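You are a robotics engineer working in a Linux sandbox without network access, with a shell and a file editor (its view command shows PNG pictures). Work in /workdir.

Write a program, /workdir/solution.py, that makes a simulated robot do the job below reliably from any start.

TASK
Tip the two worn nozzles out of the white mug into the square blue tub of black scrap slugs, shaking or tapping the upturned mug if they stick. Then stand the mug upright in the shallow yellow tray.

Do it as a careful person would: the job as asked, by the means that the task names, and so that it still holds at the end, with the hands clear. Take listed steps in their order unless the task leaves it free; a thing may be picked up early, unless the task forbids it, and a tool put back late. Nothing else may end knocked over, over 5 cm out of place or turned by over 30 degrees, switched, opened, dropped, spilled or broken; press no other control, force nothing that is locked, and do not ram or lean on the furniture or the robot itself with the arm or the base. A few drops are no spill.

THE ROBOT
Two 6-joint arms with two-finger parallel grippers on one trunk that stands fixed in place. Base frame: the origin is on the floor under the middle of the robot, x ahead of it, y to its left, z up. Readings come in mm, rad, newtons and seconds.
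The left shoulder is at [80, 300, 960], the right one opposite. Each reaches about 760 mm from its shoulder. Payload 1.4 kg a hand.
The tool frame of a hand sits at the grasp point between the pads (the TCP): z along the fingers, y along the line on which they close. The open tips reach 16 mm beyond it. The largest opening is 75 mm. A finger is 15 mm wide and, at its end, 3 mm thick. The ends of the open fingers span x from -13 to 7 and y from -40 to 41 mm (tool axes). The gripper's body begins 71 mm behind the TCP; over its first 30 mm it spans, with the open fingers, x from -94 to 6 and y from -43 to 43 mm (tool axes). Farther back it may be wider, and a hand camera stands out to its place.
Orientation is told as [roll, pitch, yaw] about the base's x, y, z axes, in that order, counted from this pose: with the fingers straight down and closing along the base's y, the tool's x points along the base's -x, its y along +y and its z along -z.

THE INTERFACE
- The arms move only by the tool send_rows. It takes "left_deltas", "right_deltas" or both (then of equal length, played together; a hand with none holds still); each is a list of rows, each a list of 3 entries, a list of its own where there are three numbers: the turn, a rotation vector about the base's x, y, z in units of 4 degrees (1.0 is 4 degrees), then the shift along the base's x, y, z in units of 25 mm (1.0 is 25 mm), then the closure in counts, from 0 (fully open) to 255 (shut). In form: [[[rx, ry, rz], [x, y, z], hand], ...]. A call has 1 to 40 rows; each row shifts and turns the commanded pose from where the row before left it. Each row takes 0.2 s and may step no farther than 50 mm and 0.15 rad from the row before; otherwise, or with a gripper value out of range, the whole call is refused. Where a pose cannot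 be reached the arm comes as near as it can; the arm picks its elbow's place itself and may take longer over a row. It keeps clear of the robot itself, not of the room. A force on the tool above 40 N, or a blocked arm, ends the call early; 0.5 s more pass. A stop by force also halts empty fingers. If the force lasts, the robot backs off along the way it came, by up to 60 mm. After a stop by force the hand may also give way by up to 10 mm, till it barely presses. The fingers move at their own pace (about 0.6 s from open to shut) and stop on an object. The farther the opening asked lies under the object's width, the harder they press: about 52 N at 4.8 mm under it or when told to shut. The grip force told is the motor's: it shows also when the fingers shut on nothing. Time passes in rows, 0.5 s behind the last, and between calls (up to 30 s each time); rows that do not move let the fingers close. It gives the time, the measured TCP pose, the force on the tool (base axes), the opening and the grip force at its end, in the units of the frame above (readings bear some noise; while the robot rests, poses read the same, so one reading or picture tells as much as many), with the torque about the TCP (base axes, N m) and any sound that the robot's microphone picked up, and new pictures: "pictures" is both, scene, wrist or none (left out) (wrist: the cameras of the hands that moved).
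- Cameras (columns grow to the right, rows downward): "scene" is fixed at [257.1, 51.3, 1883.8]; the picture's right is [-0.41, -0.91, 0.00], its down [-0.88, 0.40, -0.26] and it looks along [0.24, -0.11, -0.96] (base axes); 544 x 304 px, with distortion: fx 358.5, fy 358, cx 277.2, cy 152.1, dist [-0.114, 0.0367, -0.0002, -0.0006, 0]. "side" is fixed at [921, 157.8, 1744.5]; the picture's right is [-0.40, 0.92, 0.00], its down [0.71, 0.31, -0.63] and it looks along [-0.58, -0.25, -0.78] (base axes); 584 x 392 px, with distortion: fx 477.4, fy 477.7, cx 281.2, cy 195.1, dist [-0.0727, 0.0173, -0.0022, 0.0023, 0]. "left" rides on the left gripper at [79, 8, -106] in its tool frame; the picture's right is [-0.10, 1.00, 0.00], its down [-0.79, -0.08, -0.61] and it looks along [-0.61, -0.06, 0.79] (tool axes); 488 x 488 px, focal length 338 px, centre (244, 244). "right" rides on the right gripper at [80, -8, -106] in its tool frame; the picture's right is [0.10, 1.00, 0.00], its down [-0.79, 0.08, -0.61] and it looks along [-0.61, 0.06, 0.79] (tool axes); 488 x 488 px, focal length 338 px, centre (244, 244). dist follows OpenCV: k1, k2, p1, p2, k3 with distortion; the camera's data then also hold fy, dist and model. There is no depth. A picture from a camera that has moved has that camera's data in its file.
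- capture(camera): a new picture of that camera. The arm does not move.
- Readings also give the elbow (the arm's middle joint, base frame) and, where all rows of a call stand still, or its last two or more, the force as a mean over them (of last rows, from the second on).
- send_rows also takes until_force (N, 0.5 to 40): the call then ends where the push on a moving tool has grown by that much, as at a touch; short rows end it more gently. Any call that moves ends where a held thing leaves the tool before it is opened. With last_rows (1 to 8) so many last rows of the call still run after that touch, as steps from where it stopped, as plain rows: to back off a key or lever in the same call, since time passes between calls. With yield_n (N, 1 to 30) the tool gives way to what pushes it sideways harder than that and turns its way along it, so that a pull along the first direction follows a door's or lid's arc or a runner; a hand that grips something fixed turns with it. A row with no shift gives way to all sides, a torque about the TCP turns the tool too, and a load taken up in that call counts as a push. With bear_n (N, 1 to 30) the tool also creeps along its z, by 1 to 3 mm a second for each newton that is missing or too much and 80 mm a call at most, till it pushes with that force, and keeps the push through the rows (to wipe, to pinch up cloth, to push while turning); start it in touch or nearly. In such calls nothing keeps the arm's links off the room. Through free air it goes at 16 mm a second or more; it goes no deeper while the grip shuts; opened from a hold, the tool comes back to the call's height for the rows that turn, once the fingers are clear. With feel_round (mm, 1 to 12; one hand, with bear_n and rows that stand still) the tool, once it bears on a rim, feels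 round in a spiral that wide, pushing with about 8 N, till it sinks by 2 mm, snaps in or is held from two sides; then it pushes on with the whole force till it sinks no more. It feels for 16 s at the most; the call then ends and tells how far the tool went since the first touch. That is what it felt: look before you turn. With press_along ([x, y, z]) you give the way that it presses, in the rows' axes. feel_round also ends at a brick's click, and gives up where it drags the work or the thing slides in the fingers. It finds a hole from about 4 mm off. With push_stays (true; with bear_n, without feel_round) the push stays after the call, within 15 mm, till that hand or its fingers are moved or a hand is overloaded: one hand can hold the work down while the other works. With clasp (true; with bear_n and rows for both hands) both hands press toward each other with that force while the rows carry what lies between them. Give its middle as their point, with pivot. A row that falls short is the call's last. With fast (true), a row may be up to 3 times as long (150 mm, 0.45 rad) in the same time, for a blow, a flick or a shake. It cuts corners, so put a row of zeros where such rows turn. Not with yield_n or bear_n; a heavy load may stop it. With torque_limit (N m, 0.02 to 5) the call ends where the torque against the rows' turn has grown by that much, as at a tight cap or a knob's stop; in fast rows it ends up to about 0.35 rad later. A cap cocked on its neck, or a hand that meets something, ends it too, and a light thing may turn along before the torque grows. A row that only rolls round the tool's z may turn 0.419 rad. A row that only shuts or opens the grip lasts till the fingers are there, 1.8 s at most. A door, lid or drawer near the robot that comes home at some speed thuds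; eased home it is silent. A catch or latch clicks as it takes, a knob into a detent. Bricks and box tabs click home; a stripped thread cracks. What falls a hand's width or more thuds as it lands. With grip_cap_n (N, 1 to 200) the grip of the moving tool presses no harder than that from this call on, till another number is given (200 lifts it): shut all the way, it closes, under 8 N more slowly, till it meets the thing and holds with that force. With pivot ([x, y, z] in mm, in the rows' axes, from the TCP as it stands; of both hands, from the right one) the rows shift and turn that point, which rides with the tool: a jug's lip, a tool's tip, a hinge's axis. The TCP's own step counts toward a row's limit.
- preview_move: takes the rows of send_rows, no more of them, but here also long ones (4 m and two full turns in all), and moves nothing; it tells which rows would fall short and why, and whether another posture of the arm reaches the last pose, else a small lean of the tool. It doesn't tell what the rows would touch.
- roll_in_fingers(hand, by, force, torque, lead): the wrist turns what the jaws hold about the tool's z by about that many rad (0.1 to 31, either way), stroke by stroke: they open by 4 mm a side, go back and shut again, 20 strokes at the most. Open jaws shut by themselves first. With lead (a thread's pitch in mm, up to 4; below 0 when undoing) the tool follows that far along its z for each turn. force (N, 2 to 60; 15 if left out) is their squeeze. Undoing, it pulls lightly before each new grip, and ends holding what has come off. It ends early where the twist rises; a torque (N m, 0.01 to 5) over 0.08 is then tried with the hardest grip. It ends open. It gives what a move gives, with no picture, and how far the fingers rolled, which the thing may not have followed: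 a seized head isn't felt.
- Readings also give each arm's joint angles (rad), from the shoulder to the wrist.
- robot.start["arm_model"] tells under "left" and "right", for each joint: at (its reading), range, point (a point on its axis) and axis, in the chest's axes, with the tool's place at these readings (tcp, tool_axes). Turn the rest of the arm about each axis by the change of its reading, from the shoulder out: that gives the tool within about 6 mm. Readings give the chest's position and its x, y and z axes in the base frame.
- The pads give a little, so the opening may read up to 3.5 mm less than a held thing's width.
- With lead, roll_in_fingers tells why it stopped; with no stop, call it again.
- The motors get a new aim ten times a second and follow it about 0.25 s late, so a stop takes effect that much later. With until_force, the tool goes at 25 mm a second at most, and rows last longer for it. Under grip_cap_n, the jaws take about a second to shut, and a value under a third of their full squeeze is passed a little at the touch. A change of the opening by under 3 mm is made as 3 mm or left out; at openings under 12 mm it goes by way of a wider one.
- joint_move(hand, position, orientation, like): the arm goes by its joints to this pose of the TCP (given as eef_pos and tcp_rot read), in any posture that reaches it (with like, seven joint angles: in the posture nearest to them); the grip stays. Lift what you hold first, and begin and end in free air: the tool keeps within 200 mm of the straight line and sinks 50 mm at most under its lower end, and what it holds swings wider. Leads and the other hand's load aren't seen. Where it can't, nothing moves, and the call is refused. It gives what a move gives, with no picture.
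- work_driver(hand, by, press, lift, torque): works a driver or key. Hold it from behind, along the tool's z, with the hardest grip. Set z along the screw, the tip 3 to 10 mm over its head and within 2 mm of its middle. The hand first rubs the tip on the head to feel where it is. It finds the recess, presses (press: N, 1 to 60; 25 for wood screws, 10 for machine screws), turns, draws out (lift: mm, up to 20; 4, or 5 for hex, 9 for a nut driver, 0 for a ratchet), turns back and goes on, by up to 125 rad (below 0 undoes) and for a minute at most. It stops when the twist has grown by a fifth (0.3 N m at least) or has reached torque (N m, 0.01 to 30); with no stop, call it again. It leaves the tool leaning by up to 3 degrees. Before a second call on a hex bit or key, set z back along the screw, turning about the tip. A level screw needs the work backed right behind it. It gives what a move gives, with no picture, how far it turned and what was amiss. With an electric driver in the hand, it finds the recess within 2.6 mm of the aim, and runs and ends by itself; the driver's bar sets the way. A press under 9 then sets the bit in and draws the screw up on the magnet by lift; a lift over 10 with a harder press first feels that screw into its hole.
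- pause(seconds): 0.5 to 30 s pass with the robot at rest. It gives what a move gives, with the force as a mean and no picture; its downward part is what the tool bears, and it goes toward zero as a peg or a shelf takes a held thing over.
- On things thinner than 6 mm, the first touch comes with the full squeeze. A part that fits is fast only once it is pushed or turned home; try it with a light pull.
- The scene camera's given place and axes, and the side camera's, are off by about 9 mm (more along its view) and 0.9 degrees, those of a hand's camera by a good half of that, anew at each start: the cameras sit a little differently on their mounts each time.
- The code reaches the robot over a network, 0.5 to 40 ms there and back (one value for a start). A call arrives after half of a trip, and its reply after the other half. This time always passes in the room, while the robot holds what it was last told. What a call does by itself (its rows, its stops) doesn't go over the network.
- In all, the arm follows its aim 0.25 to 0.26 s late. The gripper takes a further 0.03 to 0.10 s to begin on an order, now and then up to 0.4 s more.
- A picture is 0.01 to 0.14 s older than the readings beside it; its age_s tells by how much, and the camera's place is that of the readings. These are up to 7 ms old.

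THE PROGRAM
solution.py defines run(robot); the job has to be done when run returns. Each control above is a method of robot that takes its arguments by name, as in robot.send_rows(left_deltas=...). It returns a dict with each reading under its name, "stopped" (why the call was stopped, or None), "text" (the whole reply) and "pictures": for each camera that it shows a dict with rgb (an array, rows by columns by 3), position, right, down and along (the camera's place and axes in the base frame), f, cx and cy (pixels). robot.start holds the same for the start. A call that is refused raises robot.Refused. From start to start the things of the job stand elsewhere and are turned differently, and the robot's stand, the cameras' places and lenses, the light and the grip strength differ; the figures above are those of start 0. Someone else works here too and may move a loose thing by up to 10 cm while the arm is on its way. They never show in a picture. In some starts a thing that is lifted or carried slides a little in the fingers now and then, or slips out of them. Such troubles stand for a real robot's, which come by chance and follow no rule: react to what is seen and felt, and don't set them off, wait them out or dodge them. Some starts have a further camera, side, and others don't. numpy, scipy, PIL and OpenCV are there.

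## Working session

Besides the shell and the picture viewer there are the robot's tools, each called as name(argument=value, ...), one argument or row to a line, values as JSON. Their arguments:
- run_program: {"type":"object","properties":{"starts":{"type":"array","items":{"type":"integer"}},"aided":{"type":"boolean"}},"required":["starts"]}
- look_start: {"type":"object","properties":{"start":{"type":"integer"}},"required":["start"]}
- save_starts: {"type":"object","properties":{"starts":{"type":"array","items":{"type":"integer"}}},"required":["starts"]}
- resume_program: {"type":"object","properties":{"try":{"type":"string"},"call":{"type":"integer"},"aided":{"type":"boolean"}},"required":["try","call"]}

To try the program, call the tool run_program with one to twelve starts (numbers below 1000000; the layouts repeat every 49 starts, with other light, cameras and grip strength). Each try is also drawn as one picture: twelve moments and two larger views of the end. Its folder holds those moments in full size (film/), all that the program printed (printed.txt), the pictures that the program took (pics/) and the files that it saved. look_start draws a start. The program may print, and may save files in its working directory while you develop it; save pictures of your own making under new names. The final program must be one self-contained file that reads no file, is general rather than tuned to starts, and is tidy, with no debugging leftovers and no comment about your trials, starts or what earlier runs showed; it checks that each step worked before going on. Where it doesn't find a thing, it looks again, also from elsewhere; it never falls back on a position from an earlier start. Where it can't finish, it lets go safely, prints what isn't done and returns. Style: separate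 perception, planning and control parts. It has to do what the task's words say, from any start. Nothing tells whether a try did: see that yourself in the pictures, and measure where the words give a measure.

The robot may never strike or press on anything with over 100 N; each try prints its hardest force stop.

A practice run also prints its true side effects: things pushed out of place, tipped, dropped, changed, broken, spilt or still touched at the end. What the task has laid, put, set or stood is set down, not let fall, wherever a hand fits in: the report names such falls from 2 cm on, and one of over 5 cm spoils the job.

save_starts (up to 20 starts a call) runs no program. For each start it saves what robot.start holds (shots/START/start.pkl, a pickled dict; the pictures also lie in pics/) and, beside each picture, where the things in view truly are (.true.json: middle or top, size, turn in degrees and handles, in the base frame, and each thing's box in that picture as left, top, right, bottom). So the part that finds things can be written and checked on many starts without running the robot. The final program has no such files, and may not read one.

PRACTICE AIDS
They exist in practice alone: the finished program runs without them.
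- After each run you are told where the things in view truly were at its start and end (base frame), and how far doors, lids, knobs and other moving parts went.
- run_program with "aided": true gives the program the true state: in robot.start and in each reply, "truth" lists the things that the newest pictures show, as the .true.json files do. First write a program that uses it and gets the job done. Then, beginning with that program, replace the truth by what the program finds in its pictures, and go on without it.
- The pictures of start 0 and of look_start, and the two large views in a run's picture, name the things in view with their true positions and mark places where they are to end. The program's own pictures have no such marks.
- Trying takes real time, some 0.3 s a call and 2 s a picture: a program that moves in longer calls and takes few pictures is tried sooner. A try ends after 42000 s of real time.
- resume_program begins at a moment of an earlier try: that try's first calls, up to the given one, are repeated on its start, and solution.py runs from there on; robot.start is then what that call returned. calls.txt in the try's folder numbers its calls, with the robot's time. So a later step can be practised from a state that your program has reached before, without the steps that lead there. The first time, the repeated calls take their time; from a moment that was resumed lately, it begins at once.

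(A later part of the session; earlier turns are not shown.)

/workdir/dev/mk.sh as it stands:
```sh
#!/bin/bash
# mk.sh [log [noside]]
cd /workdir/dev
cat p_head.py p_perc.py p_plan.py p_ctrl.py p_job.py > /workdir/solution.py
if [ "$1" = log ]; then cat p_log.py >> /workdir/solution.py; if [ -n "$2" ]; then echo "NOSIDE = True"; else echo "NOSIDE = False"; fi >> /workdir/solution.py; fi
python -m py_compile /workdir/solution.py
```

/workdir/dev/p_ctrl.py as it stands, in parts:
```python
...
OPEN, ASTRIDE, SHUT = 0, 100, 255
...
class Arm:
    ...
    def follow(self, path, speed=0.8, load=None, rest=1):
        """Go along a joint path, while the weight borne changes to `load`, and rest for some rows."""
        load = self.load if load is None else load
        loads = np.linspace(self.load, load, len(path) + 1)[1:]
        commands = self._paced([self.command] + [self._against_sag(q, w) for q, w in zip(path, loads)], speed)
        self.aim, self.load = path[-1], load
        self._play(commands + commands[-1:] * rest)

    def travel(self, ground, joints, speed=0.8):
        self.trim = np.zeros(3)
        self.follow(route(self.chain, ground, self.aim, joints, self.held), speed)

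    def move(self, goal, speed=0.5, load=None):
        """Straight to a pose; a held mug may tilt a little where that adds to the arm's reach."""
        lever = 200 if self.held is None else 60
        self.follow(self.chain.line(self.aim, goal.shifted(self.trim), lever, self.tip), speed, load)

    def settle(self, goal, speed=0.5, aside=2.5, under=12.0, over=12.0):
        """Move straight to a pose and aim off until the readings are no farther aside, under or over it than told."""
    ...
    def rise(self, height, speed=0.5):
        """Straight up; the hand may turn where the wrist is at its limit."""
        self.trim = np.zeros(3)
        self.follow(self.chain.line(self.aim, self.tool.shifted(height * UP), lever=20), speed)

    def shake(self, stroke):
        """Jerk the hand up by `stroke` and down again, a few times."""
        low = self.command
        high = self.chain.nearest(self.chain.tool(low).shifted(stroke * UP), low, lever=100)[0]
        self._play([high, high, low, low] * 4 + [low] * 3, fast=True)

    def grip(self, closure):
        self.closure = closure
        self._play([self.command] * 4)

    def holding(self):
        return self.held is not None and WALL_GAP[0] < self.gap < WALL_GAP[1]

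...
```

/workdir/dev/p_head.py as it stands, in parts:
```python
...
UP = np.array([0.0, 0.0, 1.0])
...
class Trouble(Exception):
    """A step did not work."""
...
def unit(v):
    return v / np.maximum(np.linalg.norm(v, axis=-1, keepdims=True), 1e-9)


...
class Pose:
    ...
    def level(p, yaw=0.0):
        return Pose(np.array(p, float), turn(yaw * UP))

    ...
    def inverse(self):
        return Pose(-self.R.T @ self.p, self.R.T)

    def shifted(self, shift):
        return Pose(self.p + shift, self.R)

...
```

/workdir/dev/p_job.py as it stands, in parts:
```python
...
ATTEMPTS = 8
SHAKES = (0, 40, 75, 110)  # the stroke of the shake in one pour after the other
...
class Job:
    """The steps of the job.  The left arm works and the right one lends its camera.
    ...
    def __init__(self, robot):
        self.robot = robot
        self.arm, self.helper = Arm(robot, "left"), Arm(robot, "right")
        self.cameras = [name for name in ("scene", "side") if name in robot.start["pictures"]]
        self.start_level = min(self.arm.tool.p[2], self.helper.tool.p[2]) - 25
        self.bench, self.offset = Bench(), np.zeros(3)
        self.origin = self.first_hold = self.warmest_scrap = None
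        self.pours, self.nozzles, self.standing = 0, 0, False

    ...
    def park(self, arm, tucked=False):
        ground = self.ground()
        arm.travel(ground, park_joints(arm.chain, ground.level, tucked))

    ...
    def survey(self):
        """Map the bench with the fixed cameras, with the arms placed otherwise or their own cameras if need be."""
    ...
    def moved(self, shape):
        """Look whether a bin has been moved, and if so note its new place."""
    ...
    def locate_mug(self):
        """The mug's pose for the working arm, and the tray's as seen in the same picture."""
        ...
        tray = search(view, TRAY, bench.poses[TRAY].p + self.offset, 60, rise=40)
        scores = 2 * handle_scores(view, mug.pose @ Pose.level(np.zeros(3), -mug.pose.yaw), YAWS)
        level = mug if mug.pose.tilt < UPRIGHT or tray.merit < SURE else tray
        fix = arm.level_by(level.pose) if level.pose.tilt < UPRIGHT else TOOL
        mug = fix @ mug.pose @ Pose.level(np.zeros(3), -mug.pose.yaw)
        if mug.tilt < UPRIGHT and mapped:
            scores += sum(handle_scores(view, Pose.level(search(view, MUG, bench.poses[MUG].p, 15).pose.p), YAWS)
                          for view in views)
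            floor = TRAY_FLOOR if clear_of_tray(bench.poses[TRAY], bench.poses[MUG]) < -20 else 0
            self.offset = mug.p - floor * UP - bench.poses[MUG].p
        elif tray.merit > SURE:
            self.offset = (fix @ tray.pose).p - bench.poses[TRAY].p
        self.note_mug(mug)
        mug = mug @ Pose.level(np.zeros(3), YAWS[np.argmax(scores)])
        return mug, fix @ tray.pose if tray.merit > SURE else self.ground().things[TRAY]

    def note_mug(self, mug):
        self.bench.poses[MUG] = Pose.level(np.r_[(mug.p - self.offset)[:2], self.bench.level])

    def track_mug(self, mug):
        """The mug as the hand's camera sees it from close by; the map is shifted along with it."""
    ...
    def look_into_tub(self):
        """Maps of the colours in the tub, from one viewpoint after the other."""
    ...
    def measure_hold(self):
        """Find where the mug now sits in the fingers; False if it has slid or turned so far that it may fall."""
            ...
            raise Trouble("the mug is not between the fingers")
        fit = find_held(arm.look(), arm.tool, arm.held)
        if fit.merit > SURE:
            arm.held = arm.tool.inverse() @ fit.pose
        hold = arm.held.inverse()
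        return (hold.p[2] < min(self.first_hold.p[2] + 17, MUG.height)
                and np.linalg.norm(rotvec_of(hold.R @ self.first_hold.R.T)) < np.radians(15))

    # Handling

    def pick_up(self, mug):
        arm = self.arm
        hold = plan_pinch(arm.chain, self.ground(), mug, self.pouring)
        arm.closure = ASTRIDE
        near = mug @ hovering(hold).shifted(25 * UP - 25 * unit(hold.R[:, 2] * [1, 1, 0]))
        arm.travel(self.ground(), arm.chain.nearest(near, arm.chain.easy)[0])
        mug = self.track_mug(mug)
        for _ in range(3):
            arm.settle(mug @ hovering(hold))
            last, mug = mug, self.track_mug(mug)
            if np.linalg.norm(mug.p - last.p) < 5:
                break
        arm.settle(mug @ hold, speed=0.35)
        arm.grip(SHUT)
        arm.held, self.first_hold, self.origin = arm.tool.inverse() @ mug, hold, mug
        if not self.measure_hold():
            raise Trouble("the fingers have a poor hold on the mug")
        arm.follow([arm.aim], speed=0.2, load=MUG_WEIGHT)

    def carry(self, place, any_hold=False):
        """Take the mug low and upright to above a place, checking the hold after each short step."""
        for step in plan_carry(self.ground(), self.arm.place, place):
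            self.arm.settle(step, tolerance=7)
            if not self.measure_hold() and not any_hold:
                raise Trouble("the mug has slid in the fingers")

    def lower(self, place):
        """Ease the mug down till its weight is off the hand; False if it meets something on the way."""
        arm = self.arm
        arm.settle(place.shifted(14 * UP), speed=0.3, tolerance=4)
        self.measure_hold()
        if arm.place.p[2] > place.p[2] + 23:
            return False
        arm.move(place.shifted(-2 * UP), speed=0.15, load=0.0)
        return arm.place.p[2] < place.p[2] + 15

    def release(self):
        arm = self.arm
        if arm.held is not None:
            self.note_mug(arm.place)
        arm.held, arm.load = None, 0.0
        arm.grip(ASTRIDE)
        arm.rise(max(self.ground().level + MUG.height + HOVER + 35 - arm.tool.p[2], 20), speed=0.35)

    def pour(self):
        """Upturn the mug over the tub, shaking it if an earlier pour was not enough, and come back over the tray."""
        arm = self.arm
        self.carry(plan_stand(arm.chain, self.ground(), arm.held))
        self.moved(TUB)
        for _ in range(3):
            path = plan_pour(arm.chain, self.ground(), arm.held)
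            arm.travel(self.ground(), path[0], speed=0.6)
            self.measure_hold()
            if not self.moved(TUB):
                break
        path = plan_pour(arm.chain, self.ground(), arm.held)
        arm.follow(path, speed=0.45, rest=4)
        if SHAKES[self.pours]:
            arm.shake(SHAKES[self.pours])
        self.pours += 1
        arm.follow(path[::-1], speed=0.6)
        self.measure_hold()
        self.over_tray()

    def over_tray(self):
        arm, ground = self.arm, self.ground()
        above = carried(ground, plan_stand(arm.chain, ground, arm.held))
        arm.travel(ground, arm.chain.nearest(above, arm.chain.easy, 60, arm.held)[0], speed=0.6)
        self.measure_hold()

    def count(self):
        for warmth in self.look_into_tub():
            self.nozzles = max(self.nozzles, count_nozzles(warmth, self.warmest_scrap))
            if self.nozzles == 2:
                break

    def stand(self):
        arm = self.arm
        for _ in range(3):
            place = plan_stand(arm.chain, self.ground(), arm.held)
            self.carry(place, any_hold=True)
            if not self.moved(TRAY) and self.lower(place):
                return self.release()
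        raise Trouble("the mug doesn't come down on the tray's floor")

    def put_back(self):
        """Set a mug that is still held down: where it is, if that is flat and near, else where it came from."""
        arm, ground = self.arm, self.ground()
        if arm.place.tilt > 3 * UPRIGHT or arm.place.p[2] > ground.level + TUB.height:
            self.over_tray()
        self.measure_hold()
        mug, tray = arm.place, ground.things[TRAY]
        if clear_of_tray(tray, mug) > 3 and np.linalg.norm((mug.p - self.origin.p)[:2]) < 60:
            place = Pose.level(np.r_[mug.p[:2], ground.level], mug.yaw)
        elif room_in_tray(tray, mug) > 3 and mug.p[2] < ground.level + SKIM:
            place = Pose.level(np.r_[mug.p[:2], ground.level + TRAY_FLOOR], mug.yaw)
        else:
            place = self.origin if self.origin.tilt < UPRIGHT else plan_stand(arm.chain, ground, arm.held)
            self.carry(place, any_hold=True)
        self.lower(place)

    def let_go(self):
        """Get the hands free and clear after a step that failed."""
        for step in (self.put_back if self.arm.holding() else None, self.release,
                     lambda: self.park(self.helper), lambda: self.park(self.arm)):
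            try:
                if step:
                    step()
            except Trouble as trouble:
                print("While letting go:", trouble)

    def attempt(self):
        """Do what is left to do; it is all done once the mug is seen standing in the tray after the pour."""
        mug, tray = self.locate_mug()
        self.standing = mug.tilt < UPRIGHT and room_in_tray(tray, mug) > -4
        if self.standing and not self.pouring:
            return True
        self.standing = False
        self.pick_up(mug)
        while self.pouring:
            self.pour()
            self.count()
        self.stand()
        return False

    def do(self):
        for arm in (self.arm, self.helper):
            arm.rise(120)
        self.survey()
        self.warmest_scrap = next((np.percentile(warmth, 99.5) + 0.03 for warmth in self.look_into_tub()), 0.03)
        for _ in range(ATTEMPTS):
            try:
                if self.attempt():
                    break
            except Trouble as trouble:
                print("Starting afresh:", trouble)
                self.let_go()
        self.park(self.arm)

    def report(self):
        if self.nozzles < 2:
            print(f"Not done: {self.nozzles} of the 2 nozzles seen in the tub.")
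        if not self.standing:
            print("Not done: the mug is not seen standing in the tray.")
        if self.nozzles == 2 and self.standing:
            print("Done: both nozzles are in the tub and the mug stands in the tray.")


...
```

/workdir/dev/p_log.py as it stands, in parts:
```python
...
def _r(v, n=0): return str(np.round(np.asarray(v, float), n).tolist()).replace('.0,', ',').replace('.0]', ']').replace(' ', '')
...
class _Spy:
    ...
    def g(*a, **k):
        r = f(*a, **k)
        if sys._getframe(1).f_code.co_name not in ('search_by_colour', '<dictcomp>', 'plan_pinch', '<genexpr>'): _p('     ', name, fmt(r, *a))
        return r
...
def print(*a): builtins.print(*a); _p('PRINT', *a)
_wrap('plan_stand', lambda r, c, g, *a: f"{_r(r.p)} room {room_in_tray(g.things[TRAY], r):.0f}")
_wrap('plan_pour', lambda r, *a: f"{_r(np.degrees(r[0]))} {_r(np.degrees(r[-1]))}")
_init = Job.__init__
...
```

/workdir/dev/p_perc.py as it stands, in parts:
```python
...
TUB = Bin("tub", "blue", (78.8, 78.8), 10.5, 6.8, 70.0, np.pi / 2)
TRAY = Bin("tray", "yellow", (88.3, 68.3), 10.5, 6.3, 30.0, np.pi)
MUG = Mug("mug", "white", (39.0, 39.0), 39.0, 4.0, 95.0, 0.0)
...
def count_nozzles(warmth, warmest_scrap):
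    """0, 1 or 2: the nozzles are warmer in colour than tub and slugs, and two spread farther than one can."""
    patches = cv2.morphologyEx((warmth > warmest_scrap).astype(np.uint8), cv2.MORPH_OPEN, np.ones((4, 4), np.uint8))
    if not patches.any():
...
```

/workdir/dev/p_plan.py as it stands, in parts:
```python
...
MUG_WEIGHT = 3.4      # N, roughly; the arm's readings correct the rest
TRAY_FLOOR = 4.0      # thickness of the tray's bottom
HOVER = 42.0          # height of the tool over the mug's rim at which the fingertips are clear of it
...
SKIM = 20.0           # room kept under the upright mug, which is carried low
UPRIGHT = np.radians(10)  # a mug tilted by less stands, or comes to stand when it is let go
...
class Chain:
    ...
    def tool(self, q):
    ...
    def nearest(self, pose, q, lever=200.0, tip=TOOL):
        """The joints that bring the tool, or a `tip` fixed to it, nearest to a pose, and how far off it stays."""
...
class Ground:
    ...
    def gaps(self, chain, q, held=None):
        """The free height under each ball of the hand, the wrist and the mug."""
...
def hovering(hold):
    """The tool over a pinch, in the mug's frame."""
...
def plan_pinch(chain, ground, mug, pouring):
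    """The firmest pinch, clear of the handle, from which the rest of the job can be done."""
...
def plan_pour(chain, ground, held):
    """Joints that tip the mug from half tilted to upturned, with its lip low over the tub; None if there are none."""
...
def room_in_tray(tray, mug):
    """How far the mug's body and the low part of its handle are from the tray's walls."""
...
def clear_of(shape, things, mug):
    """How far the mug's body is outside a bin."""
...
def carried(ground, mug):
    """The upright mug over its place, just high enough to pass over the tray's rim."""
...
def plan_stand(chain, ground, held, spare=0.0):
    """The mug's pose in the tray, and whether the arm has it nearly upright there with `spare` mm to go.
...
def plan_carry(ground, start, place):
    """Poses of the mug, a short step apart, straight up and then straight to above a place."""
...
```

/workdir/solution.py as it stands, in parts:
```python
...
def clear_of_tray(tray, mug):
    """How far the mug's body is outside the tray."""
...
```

```bash
cd /workdir/dev && python - <<'EOF'
def sub(f, a, b):
    s=open(f).read(); assert s.count(a)==1,(f,a,s.count(a)); open(f,'w').write(s.replace(a,b))
sub('p_job.py',"clear_of_tray(bench.poses[TRAY], bench.poses[MUG])","clear_of(TRAY, bench.poses, bench.poses[MUG])")
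sub('p_job.py',"self.pours, self.nozzles, self.standing = 0, 0, False","self.pours, self.nozzles = 0, 0\n        self.set_down = self.standing = False")
s=open('p_job.py').read()
a=s.index('    # Handling')
s=s[:a]+'''    # Handling

    def pick_up(self, mug):
        arm = self.arm
        hold = plan_pinch(arm.chain, self.ground(), mug, self.pouring)
        arm.closure = ASTRIDE
        near = mug @ hovering(hold).shifted(25 * UP - 25 * unit(hold.R[:, 2] * [1, 1, 0]))
        arm.travel(self.ground(), arm.chain.nearest(near, arm.chain.easy)[0])
        mug = self.track_mug(mug)
        for _ in range(3):
            arm.settle(mug @ hovering(hold))
            last, mug = mug, self.track_mug(mug)
            if np.linalg.norm(mug.p - last.p) < 5:
                break
        arm.settle(mug @ hold, speed=0.35, under=5, over=2)
        arm.grip(SHUT)
        arm.held, self.first_hold, self.set_down = arm.tool.inverse() @ mug, hold, False
        well_placed = mug.tilt < UPRIGHT and clear_of(TUB, self.ground().things, mug) > -20
        self.origin = mug if well_placed else None
        if not self.measure_hold():
            raise Trouble("the fingers have a poor hold on the mug")
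        arm.follow([arm.aim], speed=0.2, load=MUG_WEIGHT)
        if not well_placed:
            self.over_tray()

    def place_in_tray(self):
        return plan_stand(self.arm.chain, self.ground(), self.arm.held)[0]

    def over_tray(self):
        """Lift the mug clear of what is under it, and bring it upright over the tray."""
        arm, ground = self.arm, self.ground()
        gap = ground.gaps(arm.chain, arm.aim, arm.held).min()
        if gap < 0:
            arm.rise(SKIM - gap)
        above = carried(ground, self.place_in_tray())
        arm.travel(ground, arm.chain.nearest(above, arm.chain.easy, 60, arm.held)[0], speed=0.6)
        self.measure_hold()

    def carry(self, place, any_hold=False):
        """Take the mug low and upright to above a place, checking the hold after each short step."""
        for step in plan_carry(self.ground(), self.arm.place, place):
            self.arm.settle(step, aside=7, under=8)
            if not self.measure_hold() and not any_hold:
                raise Trouble("the mug has slid in the fingers")

    def lower(self, place):
        """Ease the mug down till its weight is off the hand; False if it meets something on the way."""
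        arm = self.arm
        arm.settle(place.shifted(14 * UP), speed=0.3, aside=4, over=7)
        self.measure_hold()
        if arm.place.p[2] < place.p[2] + 24:
            arm.move(place.shifted(-2 * UP), speed=0.15, load=0.0)
            self.set_down = arm.place.p[2] < place.p[2] + 15
        return self.set_down

    def release(self):
        arm = self.arm
        if arm.held is not None:
            self.note_mug(arm.place)
        arm.held, arm.load = None, 0.0
        arm.grip(ASTRIDE)
        arm.rise(max(self.ground().level + MUG.height + HOVER + 35 - arm.tool.p[2], 20), speed=0.35)

    def pouring_path(self):
        path = plan_pour(self.arm.chain, self.ground(), self.arm.held)
        if path is None:
            raise Trouble("the arm cannot upturn the mug over the tub with this hold")
        return path

    def pour(self):
        """Upturn the mug over the tub, shaking it if an earlier pour was not enough, and come back over the tray."""
        arm = self.arm
        self.carry(self.place_in_tray())
        self.moved(TUB)
        for _ in range(3):
            arm.travel(self.ground(), self.pouring_path()[0], speed=0.6)
            self.measure_hold()
            if not self.moved(TUB):
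                break
        path = self.pouring_path()
        arm.follow(path, speed=0.45, rest=4)
        if SHAKES[self.pours]:
            arm.shake(SHAKES[self.pours])
        self.pours += 1
        arm.follow(path[::-1], speed=0.6)
        self.measure_hold()
        self.over_tray()

    def count(self):
        for warmth in self.look_into_tub():
            self.nozzles = max(self.nozzles, count_nozzles(warmth, self.warmest_scrap))
            if self.nozzles == 2:
                break

    def stand(self):
        for _ in range(3):
            place = self.place_in_tray()
            self.carry(place, any_hold=True)
            if not self.moved(TRAY) and self.lower(place):
                return
        raise Trouble("the mug doesn't come down on the tray's floor")

    # Recovering

    def put_back(self):
        """Set the mug down by the shortest way: where it is, if that is flat, else where it came from."""
        arm, ground = self.arm, self.ground()
        if self.origin is None or arm.place.tilt > 3 * UPRIGHT or arm.place.p[2] > ground.level + TUB.height:
            return self.put_in_tray()
        self.measure_hold()
        mug = arm.place
        if clear_of(TRAY, ground.things, mug) > 3 and np.linalg.norm((mug.p - self.origin.p)[:2]) < 60:
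            place = Pose.level(np.r_[mug.p[:2], ground.level], mug.yaw)
        elif room_in_tray(ground.things[TRAY], mug) > 3:
            place = Pose.level(np.r_[mug.p[:2], ground.level + TRAY_FLOOR], mug.yaw)
        else:
            place = min(self.origin, self.place_in_tray(), key=lambda pose: np.linalg.norm(pose.p - mug.p))
            self.carry(place, any_hold=True)
        if not self.lower(place):
            raise Trouble("the mug doesn't come down on flat ground")

    def put_in_tray(self):
        self.over_tray()
        self.stand()

    def sink(self):
        """Let the mug slowly down on whatever lies beneath it."""
        mug = self.arm.place
        self.arm.move(mug.shifted((self.ground().level - mug.p[2]) * UP), speed=0.15, load=0.0)

    def let_go(self):
        """After a step that failed: set down what is still held, and get the hands free and clear."""
        for way in (self.put_back, self.put_in_tray, self.sink):
            if not self.arm.holding() or works(way):
                break
        works(self.release)
        for arm in (self.helper, self.arm):
            works(self.park, arm)

    # The whole

    def attempt(self):
        """Do what is left to do; nothing is once the emptied mug has been set down and is seen in the tray."""
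        mug, tray = self.locate_mug()
        self.standing = mug.tilt < UPRIGHT and room_in_tray(tray, mug) > -4
        if self.standing and self.set_down and not self.pouring:
            return True
        self.pick_up(mug)
        self.standing = False
        while self.pouring:
            self.pour()
            self.count()
        self.stand()
        self.release()
        return False

    def do(self):
        for arm in (self.arm, self.helper):
            arm.rise(120)
        self.survey()
        self.warmest_scrap = next((np.percentile(warmth, 99.5) + 0.03 for warmth in self.look_into_tub()), 0.03)
        for _ in range(ATTEMPTS):
            try:
                if self.attempt():
                    break
            except Trouble as trouble:
                print("Starting afresh:", trouble)
                self.let_go()
        self.park(self.arm)

    def report(self):
        if self.nozzles < 2:
            print(f"Not done: {self.nozzles} of the 2 nozzles seen in the tub.")
        if not self.standing:
            print("Not done: the mug is not seen standing in the tray.")
        if self.nozzles == 2 and self.standing:
            print("Done: both nozzles are in the tub and the mug stands in the tray.")


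def works(step, *arguments):
    try:
        step(*arguments)
    except Trouble as trouble:
        print("That didn't work:", trouble)
        return False
    return True


def run(robot):
    job = Job(robot)
    if not works(job.do):
        job.let_go()
    job.report()
'''
open('p_job.py','w').write(s)
sub('p_log.py','''f"{_r(r.p)} room {room_in_tray(g.things[TRAY], r):.0f}")''','''f"{_r(r[0].p)} room {room_in_tray(g.things[TRAY], r[0]):.0f} {r[1]}")''')
sub('p_log.py','''lambda r, *a: f"{_r(np.degrees(r[0]))}''','''lambda r, *a: r and f"{_r(np.degrees(r[0]))}''')
EOF
./mk.sh log && python t17.py 022_start14 022_start38 2>&1 | tail -3; cat t17.py
```

```text
exec(open('t1.py').read())
import sys
ims=[]
for d in sorted(sum((glob.glob(f'/workdir/runs/{r}*') for r in sys.argv[1:]),[])):
    S=pickle.load(open(d+'/shots.pkl','rb')); R=[s for s in S if s['name']=='right']; thr=None
    for s in R:
        v=View('right',s['pic']); v.pose=Pose(*s['tool'])@Pose(*s['mount'])
        f=search(v,TUB,s['bench']['tub'][0],90,rise=40); w=warmth_in(v,f.pose,Pose(*s["tool"]).place(Fingers(s["gap"]).points))
        if thr is None: thr=np.percentile(w,99.5)+.03; continue
        m=np.clip((w-thr)*800+128,0,255).astype(np.uint8); m=np.dstack([m,m,m]); m[w>thr]=m[w>thr]*[1,.4,.4]
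        im=cv2.resize(s['pic']['rgb'],(290,290),interpolation=cv2.INTER_AREA); ims+=[im,cv2.resize(m,(290,290))]
save('m',mont(ims,4))
```

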